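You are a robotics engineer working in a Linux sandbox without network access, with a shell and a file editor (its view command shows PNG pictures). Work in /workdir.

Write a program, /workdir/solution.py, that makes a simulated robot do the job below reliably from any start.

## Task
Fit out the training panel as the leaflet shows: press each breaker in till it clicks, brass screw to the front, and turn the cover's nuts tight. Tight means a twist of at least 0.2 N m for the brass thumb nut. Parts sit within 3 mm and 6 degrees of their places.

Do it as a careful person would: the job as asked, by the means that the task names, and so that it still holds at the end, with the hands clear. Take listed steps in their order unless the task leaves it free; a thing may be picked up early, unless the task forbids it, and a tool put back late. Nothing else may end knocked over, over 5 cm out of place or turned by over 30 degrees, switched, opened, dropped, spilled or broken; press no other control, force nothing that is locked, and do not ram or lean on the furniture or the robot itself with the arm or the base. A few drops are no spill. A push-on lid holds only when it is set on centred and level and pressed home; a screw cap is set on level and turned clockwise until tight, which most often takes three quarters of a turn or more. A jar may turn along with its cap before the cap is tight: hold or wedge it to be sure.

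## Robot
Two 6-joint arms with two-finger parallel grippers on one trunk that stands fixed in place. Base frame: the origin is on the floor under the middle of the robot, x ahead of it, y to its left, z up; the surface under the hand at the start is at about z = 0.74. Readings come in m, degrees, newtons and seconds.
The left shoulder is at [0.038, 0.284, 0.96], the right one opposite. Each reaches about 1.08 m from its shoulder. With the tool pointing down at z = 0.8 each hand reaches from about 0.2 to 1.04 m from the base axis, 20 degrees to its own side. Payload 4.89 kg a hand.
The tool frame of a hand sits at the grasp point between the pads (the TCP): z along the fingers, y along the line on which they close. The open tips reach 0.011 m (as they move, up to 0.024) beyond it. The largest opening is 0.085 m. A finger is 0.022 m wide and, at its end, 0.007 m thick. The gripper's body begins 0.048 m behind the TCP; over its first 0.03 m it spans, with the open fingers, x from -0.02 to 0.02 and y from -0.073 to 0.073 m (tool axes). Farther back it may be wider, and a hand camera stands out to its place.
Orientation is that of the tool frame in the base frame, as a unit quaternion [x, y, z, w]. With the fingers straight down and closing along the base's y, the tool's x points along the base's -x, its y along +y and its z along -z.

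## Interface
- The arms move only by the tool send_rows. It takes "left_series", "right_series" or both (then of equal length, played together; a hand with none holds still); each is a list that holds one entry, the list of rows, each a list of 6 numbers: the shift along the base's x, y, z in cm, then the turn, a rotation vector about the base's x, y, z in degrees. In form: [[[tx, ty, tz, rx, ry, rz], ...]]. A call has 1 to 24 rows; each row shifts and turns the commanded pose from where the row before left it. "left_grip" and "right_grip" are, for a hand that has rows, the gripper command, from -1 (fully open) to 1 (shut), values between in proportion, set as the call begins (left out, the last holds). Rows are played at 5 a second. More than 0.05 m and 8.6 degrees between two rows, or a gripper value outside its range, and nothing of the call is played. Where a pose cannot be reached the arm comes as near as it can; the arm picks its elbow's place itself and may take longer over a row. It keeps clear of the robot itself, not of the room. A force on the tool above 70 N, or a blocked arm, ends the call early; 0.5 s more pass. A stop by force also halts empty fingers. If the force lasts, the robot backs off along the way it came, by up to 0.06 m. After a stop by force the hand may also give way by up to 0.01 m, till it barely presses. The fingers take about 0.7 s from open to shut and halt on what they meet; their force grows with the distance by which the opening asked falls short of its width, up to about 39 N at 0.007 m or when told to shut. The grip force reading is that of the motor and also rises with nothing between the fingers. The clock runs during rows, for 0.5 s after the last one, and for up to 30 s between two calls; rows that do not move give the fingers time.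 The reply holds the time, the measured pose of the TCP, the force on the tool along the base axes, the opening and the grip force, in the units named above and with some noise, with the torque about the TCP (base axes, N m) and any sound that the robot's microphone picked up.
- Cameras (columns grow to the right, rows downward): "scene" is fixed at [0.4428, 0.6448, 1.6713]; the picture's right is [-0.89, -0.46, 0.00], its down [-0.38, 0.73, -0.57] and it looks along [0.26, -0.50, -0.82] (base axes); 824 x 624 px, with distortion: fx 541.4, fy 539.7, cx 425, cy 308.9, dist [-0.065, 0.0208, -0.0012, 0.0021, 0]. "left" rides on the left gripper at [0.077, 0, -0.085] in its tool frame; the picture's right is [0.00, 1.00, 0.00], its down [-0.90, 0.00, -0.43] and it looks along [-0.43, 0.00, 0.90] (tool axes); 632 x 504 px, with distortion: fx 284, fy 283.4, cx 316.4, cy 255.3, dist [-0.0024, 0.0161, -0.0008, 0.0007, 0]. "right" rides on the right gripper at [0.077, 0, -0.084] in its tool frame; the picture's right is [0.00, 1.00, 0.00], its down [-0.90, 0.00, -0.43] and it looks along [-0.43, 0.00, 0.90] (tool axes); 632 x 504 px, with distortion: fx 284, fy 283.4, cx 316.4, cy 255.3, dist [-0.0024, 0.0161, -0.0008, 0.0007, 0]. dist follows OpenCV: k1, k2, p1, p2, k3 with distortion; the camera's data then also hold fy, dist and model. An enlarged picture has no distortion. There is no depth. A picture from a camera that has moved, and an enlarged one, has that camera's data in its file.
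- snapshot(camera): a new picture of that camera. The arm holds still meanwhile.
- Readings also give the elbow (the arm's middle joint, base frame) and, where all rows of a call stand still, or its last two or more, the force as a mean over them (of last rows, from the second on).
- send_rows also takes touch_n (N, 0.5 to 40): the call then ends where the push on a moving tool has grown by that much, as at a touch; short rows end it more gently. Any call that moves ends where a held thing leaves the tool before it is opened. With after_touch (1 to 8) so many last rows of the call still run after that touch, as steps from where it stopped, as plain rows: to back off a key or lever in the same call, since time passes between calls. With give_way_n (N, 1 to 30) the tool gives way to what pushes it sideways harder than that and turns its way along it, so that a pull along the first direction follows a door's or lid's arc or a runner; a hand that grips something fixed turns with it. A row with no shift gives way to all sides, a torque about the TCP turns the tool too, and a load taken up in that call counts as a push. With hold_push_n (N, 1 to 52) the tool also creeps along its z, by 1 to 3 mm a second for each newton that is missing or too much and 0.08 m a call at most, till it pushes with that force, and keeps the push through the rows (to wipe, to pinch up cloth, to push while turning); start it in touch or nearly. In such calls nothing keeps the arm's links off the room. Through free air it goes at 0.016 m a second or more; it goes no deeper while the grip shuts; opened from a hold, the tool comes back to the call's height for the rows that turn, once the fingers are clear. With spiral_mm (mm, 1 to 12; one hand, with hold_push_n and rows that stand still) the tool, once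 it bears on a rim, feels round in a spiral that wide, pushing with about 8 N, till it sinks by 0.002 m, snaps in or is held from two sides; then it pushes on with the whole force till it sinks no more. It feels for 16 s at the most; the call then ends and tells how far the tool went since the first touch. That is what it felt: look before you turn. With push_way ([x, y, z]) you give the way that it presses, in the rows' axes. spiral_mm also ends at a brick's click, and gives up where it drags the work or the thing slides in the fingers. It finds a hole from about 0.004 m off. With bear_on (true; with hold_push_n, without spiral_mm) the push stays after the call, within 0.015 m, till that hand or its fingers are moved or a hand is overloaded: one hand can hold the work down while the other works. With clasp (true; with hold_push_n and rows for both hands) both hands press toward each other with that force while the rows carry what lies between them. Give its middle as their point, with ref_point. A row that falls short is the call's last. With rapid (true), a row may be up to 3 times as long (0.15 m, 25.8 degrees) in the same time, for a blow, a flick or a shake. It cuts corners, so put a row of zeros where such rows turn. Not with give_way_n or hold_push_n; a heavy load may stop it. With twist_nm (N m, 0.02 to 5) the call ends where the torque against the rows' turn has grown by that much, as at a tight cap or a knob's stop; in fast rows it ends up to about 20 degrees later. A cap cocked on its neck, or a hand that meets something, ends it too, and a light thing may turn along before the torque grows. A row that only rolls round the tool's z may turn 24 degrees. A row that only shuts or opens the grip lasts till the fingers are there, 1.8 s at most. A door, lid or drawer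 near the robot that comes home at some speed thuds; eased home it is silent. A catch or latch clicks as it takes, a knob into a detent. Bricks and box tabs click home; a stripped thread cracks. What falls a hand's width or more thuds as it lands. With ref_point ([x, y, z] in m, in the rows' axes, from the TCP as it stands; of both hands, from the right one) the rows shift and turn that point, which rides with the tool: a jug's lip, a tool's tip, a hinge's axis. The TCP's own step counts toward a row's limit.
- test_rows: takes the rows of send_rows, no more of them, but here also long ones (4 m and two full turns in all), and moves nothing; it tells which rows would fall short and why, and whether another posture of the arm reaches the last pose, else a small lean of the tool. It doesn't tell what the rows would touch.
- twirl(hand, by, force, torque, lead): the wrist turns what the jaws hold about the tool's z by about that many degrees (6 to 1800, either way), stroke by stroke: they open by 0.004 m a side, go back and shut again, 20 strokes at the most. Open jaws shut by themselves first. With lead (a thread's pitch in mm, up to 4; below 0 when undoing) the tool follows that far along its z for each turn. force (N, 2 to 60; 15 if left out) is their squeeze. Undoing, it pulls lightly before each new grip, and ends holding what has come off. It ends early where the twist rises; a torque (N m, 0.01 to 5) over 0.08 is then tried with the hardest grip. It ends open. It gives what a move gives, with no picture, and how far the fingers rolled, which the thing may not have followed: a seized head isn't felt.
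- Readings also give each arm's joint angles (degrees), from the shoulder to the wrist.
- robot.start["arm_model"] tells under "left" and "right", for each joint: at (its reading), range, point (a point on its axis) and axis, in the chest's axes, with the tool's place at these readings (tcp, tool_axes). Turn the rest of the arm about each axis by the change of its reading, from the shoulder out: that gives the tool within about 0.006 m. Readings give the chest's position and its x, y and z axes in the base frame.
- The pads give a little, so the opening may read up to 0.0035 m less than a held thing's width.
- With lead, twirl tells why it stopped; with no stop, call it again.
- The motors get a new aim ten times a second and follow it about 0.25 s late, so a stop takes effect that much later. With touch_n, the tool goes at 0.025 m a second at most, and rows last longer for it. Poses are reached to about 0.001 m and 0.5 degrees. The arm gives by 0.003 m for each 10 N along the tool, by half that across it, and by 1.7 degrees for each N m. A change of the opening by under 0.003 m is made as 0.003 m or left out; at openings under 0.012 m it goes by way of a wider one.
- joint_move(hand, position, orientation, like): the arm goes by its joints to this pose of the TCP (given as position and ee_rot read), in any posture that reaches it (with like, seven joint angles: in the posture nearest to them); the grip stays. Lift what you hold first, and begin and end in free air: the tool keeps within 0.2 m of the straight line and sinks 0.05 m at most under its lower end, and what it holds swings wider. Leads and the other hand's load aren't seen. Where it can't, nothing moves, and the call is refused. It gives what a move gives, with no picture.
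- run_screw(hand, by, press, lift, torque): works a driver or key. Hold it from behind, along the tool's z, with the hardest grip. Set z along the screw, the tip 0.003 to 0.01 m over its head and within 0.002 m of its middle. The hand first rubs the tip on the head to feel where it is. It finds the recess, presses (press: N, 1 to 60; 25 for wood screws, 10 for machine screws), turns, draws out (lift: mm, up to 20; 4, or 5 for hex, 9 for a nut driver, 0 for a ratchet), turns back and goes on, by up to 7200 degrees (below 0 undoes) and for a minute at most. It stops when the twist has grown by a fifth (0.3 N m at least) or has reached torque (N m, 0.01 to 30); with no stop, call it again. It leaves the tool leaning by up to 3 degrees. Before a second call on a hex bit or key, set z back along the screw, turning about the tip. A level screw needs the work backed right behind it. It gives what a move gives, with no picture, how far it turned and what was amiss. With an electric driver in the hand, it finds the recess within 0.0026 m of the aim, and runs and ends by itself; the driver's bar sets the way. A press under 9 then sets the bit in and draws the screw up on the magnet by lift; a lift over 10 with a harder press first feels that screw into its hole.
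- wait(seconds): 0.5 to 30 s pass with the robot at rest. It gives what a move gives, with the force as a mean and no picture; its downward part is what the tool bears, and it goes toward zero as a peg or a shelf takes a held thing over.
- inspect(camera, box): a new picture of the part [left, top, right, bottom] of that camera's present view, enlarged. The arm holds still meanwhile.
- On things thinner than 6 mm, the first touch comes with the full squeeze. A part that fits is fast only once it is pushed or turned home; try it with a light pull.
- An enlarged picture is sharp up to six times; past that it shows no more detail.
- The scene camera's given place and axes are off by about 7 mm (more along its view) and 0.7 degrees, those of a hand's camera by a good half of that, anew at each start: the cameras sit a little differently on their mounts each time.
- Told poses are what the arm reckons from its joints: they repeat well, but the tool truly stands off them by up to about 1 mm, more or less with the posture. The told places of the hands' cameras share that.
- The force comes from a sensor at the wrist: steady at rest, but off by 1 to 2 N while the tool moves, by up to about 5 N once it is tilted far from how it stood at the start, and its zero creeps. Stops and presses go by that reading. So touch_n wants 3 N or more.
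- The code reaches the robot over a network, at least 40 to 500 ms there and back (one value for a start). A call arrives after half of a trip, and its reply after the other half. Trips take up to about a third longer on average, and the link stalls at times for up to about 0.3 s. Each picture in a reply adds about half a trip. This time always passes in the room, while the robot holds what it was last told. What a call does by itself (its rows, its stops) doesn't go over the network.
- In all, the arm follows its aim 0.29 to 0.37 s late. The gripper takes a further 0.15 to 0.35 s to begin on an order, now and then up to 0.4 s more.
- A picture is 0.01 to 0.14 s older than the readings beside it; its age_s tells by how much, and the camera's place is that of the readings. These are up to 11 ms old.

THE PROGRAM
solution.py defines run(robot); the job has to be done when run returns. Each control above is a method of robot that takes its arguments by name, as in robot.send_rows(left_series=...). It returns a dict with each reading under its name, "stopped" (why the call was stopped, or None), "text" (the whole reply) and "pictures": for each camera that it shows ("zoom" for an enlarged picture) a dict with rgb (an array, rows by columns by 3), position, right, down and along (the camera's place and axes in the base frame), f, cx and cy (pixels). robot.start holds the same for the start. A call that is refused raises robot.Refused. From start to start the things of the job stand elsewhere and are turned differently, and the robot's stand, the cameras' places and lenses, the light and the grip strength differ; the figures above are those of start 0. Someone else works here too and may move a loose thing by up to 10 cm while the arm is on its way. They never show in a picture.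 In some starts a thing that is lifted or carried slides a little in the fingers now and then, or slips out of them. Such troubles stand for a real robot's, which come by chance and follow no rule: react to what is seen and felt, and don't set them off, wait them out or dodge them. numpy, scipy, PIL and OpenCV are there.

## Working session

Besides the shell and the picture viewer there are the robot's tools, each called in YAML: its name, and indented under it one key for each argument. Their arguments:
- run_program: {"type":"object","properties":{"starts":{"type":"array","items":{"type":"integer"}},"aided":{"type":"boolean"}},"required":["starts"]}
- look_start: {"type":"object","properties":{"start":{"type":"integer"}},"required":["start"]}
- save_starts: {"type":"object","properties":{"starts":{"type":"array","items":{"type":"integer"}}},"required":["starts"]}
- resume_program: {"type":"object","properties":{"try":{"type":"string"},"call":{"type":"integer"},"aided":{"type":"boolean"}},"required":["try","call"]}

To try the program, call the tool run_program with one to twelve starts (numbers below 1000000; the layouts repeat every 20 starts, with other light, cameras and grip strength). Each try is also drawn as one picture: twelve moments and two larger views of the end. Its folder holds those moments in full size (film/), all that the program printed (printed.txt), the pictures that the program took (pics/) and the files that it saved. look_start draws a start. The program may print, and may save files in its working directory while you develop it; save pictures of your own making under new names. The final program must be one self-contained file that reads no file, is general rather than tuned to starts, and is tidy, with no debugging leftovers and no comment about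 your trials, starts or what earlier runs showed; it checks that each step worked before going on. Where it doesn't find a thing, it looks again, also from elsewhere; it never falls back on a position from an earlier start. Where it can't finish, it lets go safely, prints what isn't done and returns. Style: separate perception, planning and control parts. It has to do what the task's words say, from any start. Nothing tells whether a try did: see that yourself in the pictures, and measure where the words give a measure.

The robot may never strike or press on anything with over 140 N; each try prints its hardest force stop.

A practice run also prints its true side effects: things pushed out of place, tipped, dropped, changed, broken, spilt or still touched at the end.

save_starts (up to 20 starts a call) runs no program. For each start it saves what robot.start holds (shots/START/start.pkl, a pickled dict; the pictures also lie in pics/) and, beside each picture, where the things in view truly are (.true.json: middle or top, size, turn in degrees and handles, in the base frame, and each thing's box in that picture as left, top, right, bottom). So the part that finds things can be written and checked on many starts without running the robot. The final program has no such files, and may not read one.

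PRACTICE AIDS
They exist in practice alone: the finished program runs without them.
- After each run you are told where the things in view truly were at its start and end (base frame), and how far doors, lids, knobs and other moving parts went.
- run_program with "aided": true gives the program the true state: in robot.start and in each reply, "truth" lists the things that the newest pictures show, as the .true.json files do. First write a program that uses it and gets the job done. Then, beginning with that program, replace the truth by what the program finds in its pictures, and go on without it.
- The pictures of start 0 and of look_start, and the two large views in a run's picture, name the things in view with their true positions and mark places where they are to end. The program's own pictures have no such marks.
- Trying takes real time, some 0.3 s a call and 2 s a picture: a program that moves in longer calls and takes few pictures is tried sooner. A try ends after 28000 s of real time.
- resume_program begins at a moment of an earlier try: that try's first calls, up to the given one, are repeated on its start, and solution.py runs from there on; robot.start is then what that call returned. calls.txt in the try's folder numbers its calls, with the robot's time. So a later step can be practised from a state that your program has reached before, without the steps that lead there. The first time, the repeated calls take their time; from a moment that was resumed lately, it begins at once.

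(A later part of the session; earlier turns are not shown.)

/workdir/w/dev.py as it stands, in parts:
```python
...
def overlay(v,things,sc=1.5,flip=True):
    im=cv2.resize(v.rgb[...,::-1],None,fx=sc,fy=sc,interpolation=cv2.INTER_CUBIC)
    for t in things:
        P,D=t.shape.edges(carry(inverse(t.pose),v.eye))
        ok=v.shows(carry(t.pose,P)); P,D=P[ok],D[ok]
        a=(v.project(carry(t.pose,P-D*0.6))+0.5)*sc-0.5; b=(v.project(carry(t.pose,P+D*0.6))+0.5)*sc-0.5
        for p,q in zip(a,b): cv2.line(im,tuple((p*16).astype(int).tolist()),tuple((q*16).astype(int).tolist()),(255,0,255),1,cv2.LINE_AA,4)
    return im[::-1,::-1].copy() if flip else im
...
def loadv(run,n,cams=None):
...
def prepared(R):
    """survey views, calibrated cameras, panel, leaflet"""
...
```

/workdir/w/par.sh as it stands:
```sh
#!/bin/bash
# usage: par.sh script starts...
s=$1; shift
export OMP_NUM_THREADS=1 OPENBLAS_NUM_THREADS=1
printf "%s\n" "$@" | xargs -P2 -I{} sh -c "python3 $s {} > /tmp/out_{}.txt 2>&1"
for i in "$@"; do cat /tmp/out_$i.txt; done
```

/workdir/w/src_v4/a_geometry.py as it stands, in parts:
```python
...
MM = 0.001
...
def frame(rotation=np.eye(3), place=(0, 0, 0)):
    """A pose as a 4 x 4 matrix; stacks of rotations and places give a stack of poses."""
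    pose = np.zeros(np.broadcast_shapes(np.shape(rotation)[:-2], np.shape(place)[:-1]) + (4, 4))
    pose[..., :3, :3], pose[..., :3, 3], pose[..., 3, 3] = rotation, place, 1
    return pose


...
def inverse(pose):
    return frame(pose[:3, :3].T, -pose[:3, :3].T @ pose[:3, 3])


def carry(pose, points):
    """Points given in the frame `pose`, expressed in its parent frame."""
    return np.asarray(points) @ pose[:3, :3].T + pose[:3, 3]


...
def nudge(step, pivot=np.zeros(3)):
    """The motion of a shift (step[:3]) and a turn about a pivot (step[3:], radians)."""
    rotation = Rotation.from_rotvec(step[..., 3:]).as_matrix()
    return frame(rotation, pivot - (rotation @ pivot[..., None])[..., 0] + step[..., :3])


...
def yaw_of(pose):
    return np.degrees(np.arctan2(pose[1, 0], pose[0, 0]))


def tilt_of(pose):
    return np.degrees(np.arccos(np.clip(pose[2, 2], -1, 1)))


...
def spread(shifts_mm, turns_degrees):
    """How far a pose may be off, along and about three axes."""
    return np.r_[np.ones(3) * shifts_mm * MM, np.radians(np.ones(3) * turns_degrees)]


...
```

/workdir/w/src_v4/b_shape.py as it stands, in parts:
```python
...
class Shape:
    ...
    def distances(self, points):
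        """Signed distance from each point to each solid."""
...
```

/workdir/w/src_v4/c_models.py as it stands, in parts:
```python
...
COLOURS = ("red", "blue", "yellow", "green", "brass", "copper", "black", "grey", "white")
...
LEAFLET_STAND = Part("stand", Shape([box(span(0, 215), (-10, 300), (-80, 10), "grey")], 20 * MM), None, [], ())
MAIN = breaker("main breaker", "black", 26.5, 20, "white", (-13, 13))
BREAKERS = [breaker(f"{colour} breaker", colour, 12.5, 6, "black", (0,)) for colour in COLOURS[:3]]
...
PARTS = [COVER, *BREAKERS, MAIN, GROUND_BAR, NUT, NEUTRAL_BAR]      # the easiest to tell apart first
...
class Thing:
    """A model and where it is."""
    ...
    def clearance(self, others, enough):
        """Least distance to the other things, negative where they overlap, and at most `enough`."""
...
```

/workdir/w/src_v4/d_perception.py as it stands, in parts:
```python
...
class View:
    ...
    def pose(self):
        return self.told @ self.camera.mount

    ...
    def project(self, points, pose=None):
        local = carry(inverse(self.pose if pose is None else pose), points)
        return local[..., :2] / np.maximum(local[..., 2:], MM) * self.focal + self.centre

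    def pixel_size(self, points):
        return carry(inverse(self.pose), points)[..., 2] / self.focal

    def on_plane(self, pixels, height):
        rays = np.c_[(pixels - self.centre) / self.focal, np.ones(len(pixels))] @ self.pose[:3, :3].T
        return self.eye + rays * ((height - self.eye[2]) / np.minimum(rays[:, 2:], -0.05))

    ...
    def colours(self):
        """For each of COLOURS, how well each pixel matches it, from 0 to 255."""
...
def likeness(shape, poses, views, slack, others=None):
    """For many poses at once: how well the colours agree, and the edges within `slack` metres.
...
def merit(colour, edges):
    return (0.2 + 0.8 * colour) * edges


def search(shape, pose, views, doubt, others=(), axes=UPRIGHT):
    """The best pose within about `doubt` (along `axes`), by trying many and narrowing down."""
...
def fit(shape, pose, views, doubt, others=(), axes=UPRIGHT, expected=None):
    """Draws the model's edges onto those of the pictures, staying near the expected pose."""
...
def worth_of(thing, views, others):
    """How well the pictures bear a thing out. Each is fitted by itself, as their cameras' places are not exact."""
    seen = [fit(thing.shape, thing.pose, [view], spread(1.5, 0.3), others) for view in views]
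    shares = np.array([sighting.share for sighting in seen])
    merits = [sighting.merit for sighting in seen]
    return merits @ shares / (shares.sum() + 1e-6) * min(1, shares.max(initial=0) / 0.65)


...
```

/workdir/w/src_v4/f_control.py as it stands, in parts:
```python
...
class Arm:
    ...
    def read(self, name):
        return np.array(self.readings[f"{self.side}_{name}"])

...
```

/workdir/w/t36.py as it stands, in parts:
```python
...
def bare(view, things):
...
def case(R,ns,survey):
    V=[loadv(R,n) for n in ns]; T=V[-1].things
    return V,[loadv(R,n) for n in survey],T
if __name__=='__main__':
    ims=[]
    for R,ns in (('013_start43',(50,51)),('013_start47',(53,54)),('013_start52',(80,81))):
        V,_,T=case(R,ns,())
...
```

View /workdir/w/o.png

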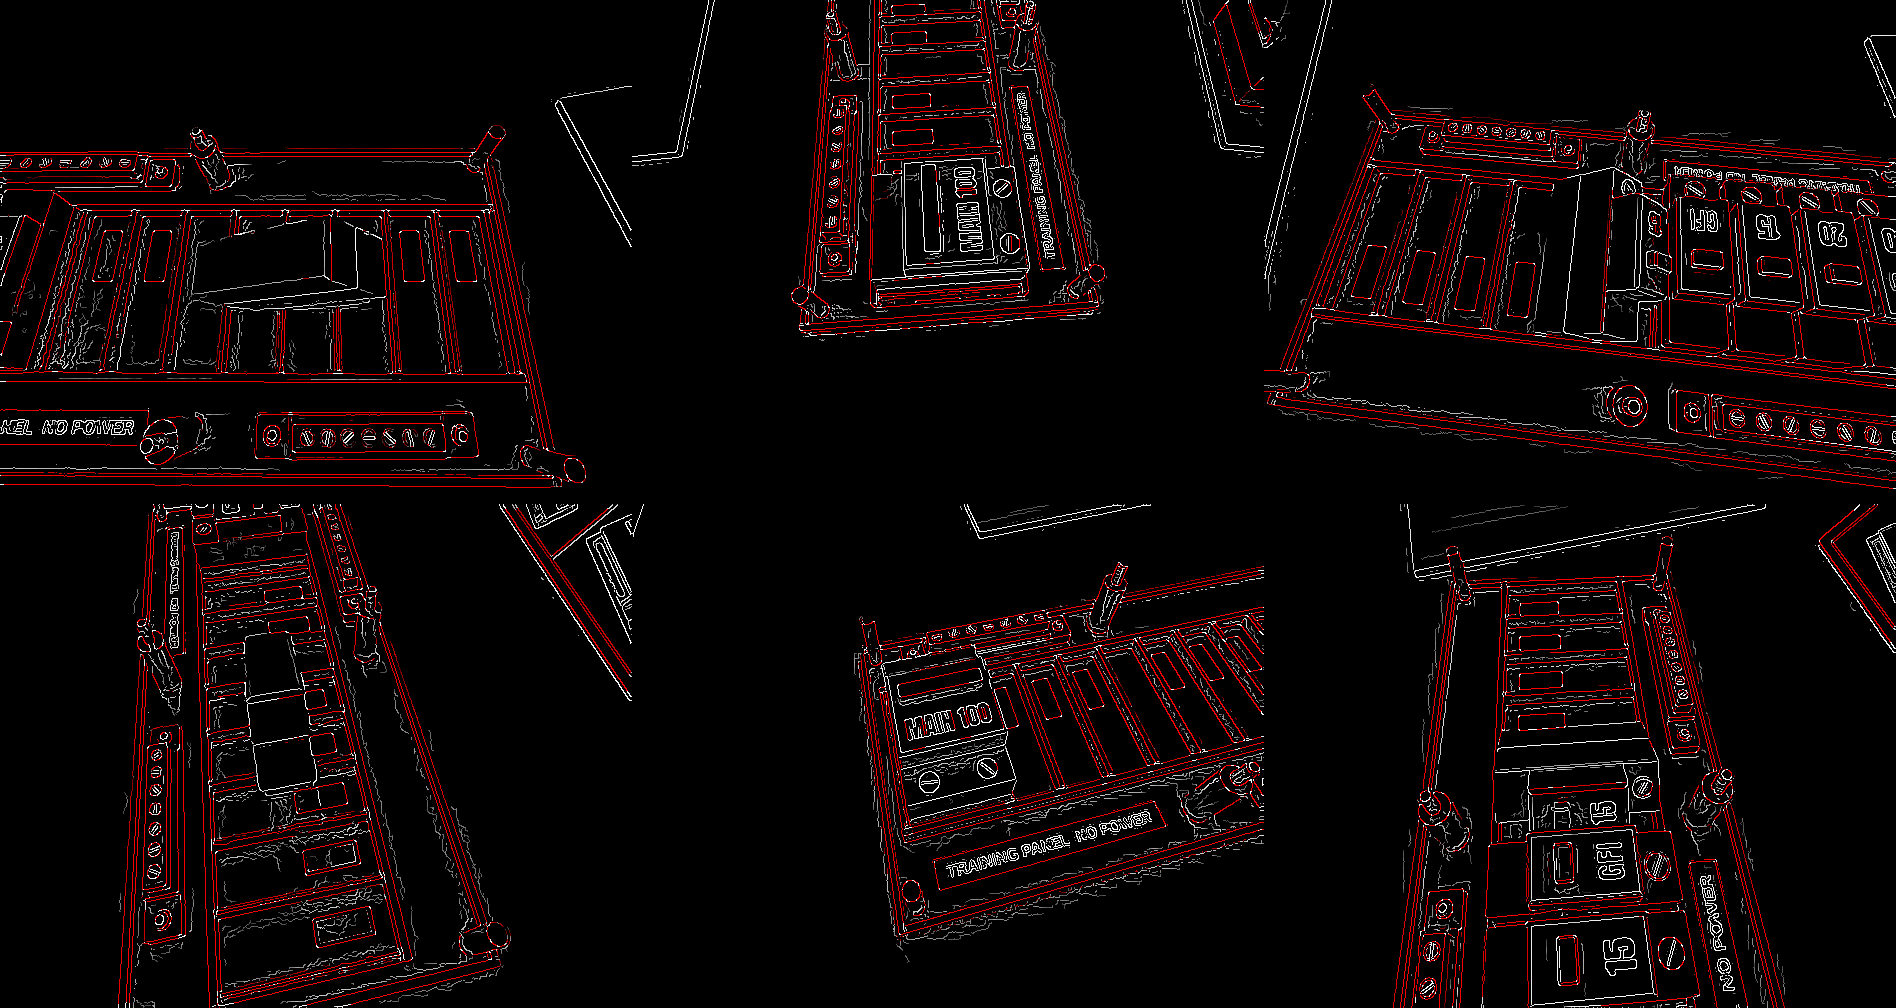

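```bash
cd /workdir/w && cat > t37.py <<'E'
from t36 import *
def scores(shape,poses,views,slack):
    return np.concatenate([merit(*likeness(shape,b,views,slack)) for b in np.array_split(poses,1+len(poses)//2000)])
QUARTERS=Rotation.create_group('O').as_matrix()
def middles_of(shape,poses): return poses[:,:3,:3]@shape.middle+poses[:,:3,3]
def thin(shape,poses,score,count,dist,ang):
    poses=poses[np.argsort(-score)[:40*count]]; out=[]
    while len(poses) and len(out)<count:
        out.append(poses[0]); m=middles_of(shape,poses)
        poses=poses[(np.linalg.norm(m-m[0],axis=1)>dist)|((poses[:,:3,:3]*poses[0,:3,:3]).sum((1,2))<1+2*np.cos(np.radians(ang)))]
    return np.array(out)
def anywhere(part,point,views,others,height,seed=0,truth=None,N=150000):
    rng=np.random.default_rng(seed); shape=part.shape; t0=time.time()
    B=[bare(v,others) for v in views]
    seeds=np.r_[point[:2],height]+rng.uniform((-0.12,-0.12,0.005),(0.12,0.12,0.11),(20000,3))
    for o in others: seeds=seeds[np.concatenate([o.shape.distances(carry(inverse(o.pose),b)).min(1) for b in np.array_split(seeds,20)])>0.5*(shape.high-shape.low).min()-4*MM]
    ev=np.ones(len(seeds))
    for v in B:
        px=int(shape.radius/v.pixel_size(np.r_[point[:2],height]))|1
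        m=cv2.blur(np.linalg.norm(v.edges,axis=2)**2,(px,px))*(0.05+cv2.blur(v.colours[COLOURS.index(part.key)],(px,px))/255)
        ev*=cv2.remap(m,np.float32(v.project(seeds))[None],None,cv2.INTER_NEAREST)[0].clip(1e-5)
    ev=ev**(2/len(B))
    mid=seeds[rng.choice(len(seeds),N,p=ev/ev.sum())]
    if truth is not None: print('   share of seeds within 12mm',(np.linalg.norm(mid-truth,axis=1)<0.012).mean())
    rot=Rotation.random(N,random_state=seed).as_matrix(); poses=frame(rot,mid-rot@shape.middle)
    slack=0.12*shape.radius
    for count in (200,100,50,25,12):
        sc=scores(shape,poses,B,slack); par=thin(shape,poses,sc,count,2*slack,np.degrees(3*slack/shape.radius))
        if truth is not None: print('   ',count,round(sc.max(),2),'near',(np.linalg.norm(middles_of(shape,par)-truth,axis=1)<0.012).sum(),round(time.time()-t0))
        kids=np.repeat(par,200,axis=0); m=middles_of(shape,kids)
        hop=rng.random(len(kids))<0.25; kids[hop,:3,:3]=kids[hop,:3,:3]@QUARTERS[rng.integers(24,size=hop.sum())]; kids[:,:3,3]=m-kids[:,:3,:3]@shape.middle
        poses=np.r_[par,nudge(rng.normal(size=(len(kids),6))*np.repeat([0.8*slack,1.3*slack/shape.radius],3),m)@kids]
        slack*=0.7
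    res=[]
    for p in par:
        p=fit(shape,search(shape,p,B,spread(2,3),others),views,spread(3,3),others).pose; th=Thing(part,p)
        res.append((worth_of(th,views,others),float(scores(shape,p[None],B,1*MM)[0]),th.clearance(others,0.05),th))
    return sorted(res,key=lambda r:-r[0]*r[1]),time.time()-t0
if __name__=='__main__':
    ims=[]
    for R,ns,part,tr in (('013_start43',(50,51),BREAKERS[1],(0.626,0.017,0.784)),('013_start47',(53,54),MAIN,(0.515,-0.022,0.79)),('013_start52',(80,81),BREAKERS[1],(0.614,0.073,0.781))):
        V,_,T=case(R,ns,()); tr=np.array(tr)
        res,t=anywhere(part,tr+(0.04,0.03,0),V,T,T[0].pose[2,3],truth=tr); print(R,round(t))
        for w,l,c,th in res[:6]: print(f'  {w:.2f} {l:.2f} c{c*1000:.0f}',(th.middle*1000).round(),round(tilt_of(th.pose)),round(yaw_of(th.pose)))
        ims+=[overlay(v,[res[0][3]],1) for v in V]
    cv2.imwrite('o.png',np.vstack([np.hstack(ims[k::2]) for k in range(2)]))
E
OMP_NUM_THREADS=1 python3 t37.py
```

```text
   share of seeds within 12mm 0.020786666666666665
    200 0.34 near 12 4
    100 0.48 near 17 5
    50 0.48 near 12 5
    25 0.49 near 14 5
    12 0.43 near 10 5
013_start43 7
  0.77 0.40 c-1 [627.  17. 784.] 144 0
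  0.77 0.39 c-1 [627.  17. 784.] 144 0
  0.77 0.39 c-1 [627.  17. 784.] 144 0
  0.77 0.39 c-1 [627.  17. 784.] 144 0
  0.76 0.39 c-1 [627.  17. 784.] 144 -180
  0.76 0.39 c-1 [627.  17. 784.] 144 -180
   share of seeds within 12mm 0.03220666666666667
    200 0.46 near 35 4
    100 0.45 near 28 4
    50 0.45 near 14 5
    25 0.43 near 6 5
    12 0.41 near 5 5
013_start47 7
  0.72 0.41 c-1 [515. -24. 785.] 1 3
  0.72 0.41 c-1 [515. -24. 785.] 1 3
  0.72 0.41 c-1 [515. -24. 785.] 1 3
  0.69 0.40 c-1 [515. -24. 785.] 1 3
  0.58 0.34 c-6 [516. -26. 775.] 167 -178
  0.57 0.34 c-4 [515. -25. 781.] 170 -178
   share of seeds within 12mm 0.042173333333333334
    200 0.33 near 40 4
    100 0.32 near 28 5
    50 0.37 near 19 5
    25 0.4 near 14 5
    12 0.4 near 12 5
013_start52 7
  0.82 0.39 c-0 [614.  72. 781.] 47 84
  0.81 0.39 c-0 [614.  72. 781.] 47 84
  0.81 0.39 c-0 [614.  72. 781.] 47 84
  0.81 0.39 c-0 [614.  72. 781.] 47 84
  0.81 0.39 c-0 [614.  72. 781.] 47 84
  0.81 0.39 c-0 [614.  72. 781.] 47 84
```

View /workdir/w/o.png

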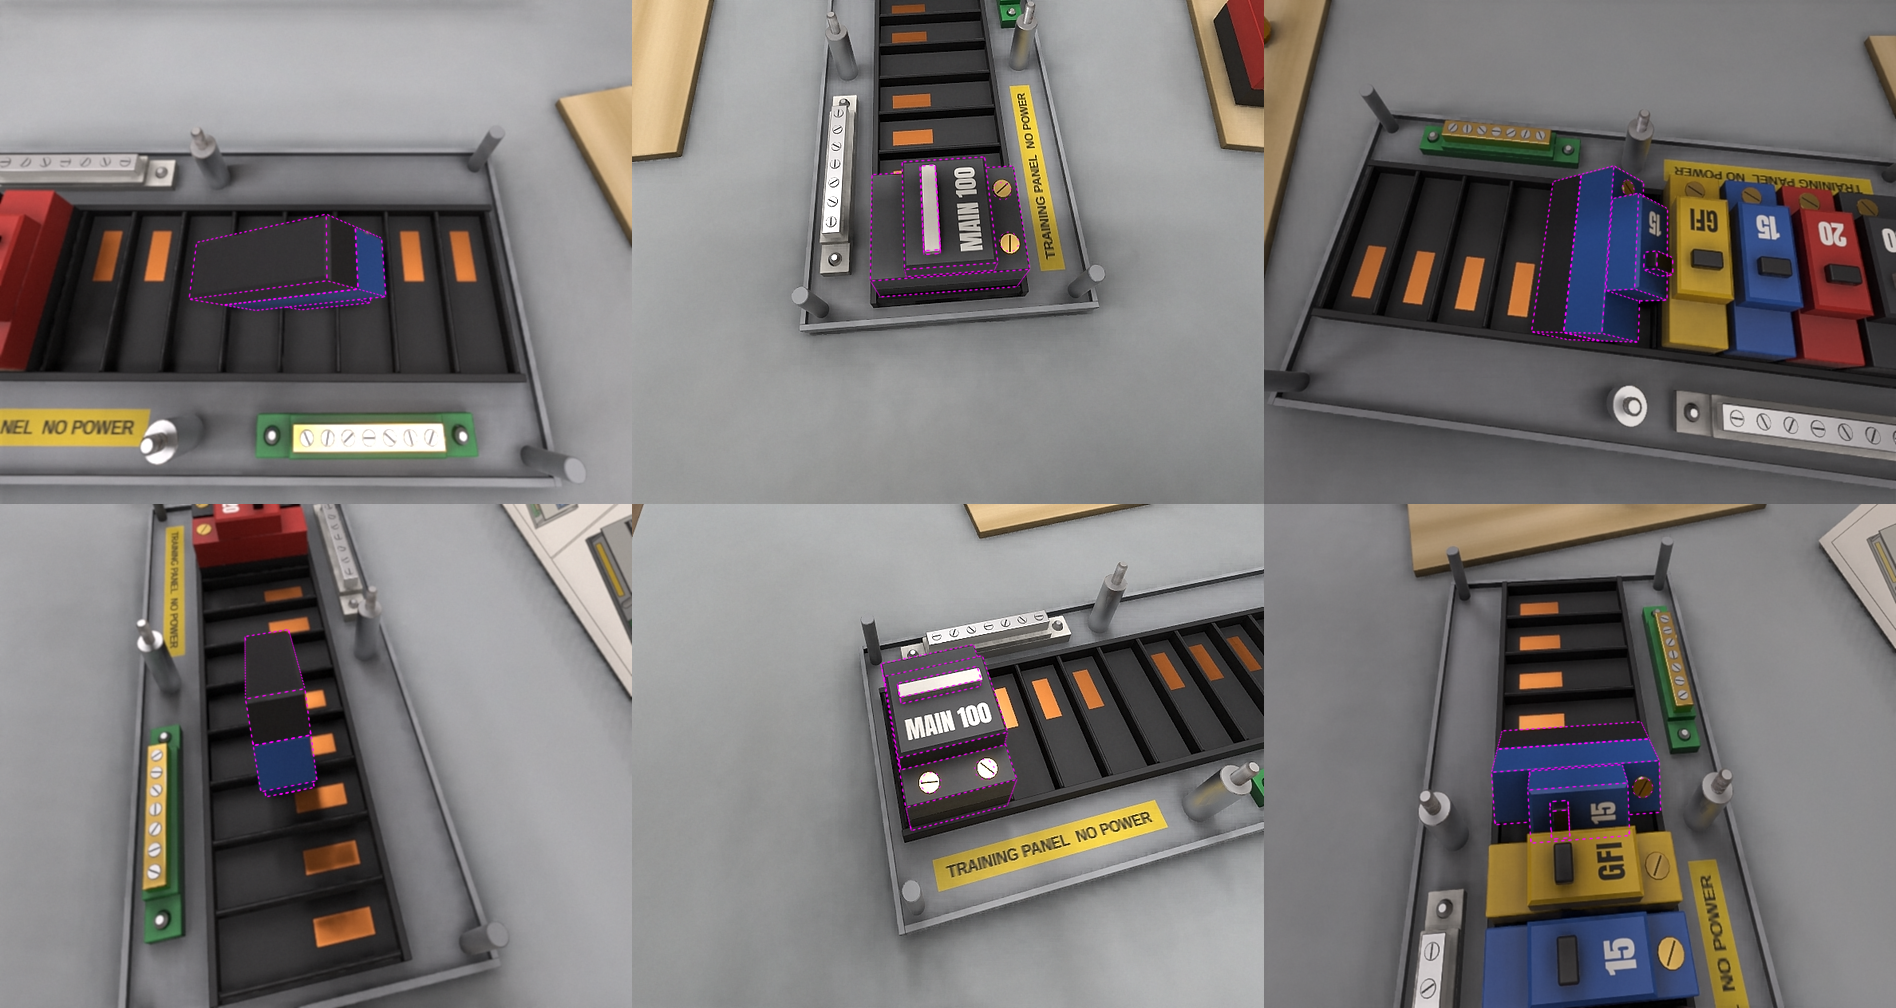

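```bash
cd /workdir/w && cat > t38.py <<'E'
from t37 import *
# the two close views after each deliberate drop
for R in sys.argv[1:]:
    S,cams,P,L=prepared(R); lines=open(f'/workdir/runs/{R}/log.txt').read().split('\n'); ims=[]
    for i,l in enumerate(lines):
        if ' DROP ' not in l: continue
        name=l.split('DROP ')[1].split(' [')[0]; part=PARTS[name]; ns=[]
        for k,m in enumerate(lines[i:]):
            if ' view ' in m: ns.append(int(m.split()[-1]))
            if 'detect' in m: break
        after=[m for m in lines[i+k:] if f'detect {name}' in m]
        if len(ns)<4 or not after: continue
        V=[loadv(R,n,cams) for n in ns[-2:]]; T=V[-1].things
        point=V[0].on_plane(np.array([[316,252.]]),0.76)[0]
        res,t=anywhere(part,point,V,T+[Thing(LEAFLET_STAND,L.pose)],P.pose[2,3])
        w,lk,c,th=res[0]; far=[r for r in res if np.linalg.norm(r[3].middle-th.middle)>0.01]
        print(R[-2:],ns[-2:],name,f'{t:.0f}s {w:.2f} {lk:.2f} c{c*1000:.0f}',(th.middle*1000).round(),round(tilt_of(th.pose)),'| other',far and f'{far[0][0]:.2f} {far[0][1]:.2f}','| was',after[0].split('s [')[1][:60] if part.how!='press' or part is MAIN else '')
        u,v=V[0].project(th.middle).astype(int); im=np.pad(overlay(V[0],[th],2,False),((300,300),(300,300),(0,0)))
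        ims.append(im[2*v+150:2*v+450,2*u+150:2*u+450][::-1,::-1])
    cv2.imwrite(f'o_{R}.png',np.hstack(ims+[ims[0]*0]*(8-len(ims))))
E
./par.sh t38.py 012_start23 012_start24 012_start25 012_start34 2>&1 | cut -c1-200; python3 -c "
import cv2,numpy as np
a=np.vstack([cv2.imread(f'o_012_start{s}.png')[:,:2400] for s in (23,24,25,34)]); cv2.imwrite('o.png',cv2.resize(a,None,fx=.8,fy=.8,interpolation=cv2.INTER_AREA))"
```

```text
23 [31, 32] neutral bar 7s 0.62 0.51 c23 [594. 330. 752.] 172 | other [] | was (0.49, [594.0, 329.0, 760.0], 3, 0)]
23 [52, 53] ground bar 6s 0.33 0.29 c31 [561. 278. 726.] 160 | other 0.20 0.25 | was (0.57, [561.0, 276.0, 762.0], 5, 0)]
23 [69, 70] main breaker 7s 0.74 0.51 c50 [464.   5. 751.] 180 | other 0.51 0.48 | was (0.53, [464.0, 5.0, 773.0], 0, 0)]
23 [84, 85] red breaker 7s 0.75 0.62 c32 [ 544. -165.  754.] 102 | other [] | was 
23 [100, 101] blue breaker 7s 0.76 0.56 c28 [ 711. -277.  782.] 1 | other [] | was 
23 [114, 115] cover 7s 0.84 0.70 c41 [668. 440. 744.] 180 | other [] | was (0.67, [668.0, 440.0, 774.0], -176, 0)]
23 [129, 130] thumb nut 6s 0.81 0.71 c35 [812. 316. 759.] 178 | other [] | was (0.67, [812.0, 316.0, 758.0], 7, 180), (0.66, [708.0, 309.0,
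23 [150, 151] thumb nut 7s 0.61 0.61 c27 [504. 204. 750.] 179 | other [] | was (0.47, [503.0, 206.0, 740.0], -11, 0)]
24 [31, 32] neutral bar 6s 0.73 0.80 c40 [541. 253. 732.] 143 | other 0.75 0.75 | was (0.73, [546.0, 244.0, 753.0], 118, 78)]
24 [41, 42] ground bar 6s 0.60 0.45 c18 [640. 188. 741.] 167 | other [] | was (0.71, [637.0, 180.0, 746.0], 167, 90)]
25 [57, 58] neutral bar 6s 0.59 0.42 c16 [547. 290. 753.] 170 | other 0.40 0.39 | was (0.58, [547.0, 289.0, 761.0], 180, 0)]
25 [72, 73] ground bar 6s 0.72 0.48 c41 [427. 256. 753.] 111 | other [] | was (0.57, [427.0, 256.0, 750.0], 3, 99)]
25 [120, 121] main breaker 7s 0.74 0.59 c27 [ 646. -230.  783.] 0 | other 0.69 0.45 | was (0.62, [647.0, -229.0, 781.0], -94, 0)]
25 [134, 135] red breaker 7s 0.78 0.63 c21 [ 539. -167.  756.] 102 | other [] | was 
25 [149, 150] blue breaker 7s 0.75 0.54 c32 [ 657. -309.  784.] 1 | other 0.28 0.28 | was 
25 [164, 165] cover 7s 0.86 0.73 c43 [618. 393. 744.] 180 | other 0.26 0.51 | was (0.78, [617.0, 393.0, 774.0], 1, 0)]
25 [178, 179] thumb nut 5s 0.41 0.38 c50 [633. 264. 752.] 114 | other [] | was (0.82, [725.0, 260.0, 758.0], 4, 0), (0.38, [630.0, 262.0, 7
25 [195, 196] thumb nut 6s 0.49 0.56 c50 [720. 109. 828.] 55 | other [] | was (0.45, [567.0, 200.0, 752.0], -148, 90)]
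34 [31, 32] neutral bar 6s 0.67 0.56 c12 [748. 335. 752.] 171 | other [] | was (0.62, [749.0, 335.0, 761.0], 179, 0)]
34 [45, 46] ground bar 6s 0.81 0.61 c46 [751. 289. 762.] 1 | other 0.41 0.30 | was (0.69, [752.0, 289.0, 762.0], 3, 0)]
34 [76, 77] main breaker 6s 0.72 0.61 c50 [556.  85. 773.] 1 | other 0.69 0.54 | was (0.53, [556.0, 84.0, 774.0], -60, 0)]
34 [91, 92] red breaker 7s 0.66 0.43 c15 [ 752. -171.  782.] 1 | other [] | was 
34 [105, 106] blue breaker 7s 0.73 0.52 c47 [ 867. -211.  760.] 88 | other [] | was 
34 [119, 120] cover 6s 0.89 0.75 c43 [812. 441. 744.] 180 | other [] | was (0.66, [813.0, 441.0, 774.0], -176, 0)]
34 [134, 135] thumb nut 6s 0.90 0.89 c50 [854. 317. 759.] 4 | other [] | was (0.85, [937.0, 307.0, 758.0], 3, 0), (0.79, [853.0, 316.0, 7
34 [149, 150] thumb nut 6s 0.88 0.90 c40 [936. 305. 759.] 1 | other [] | was (0.82, [939.0, 305.0, 758.0], -5, 7)]
```

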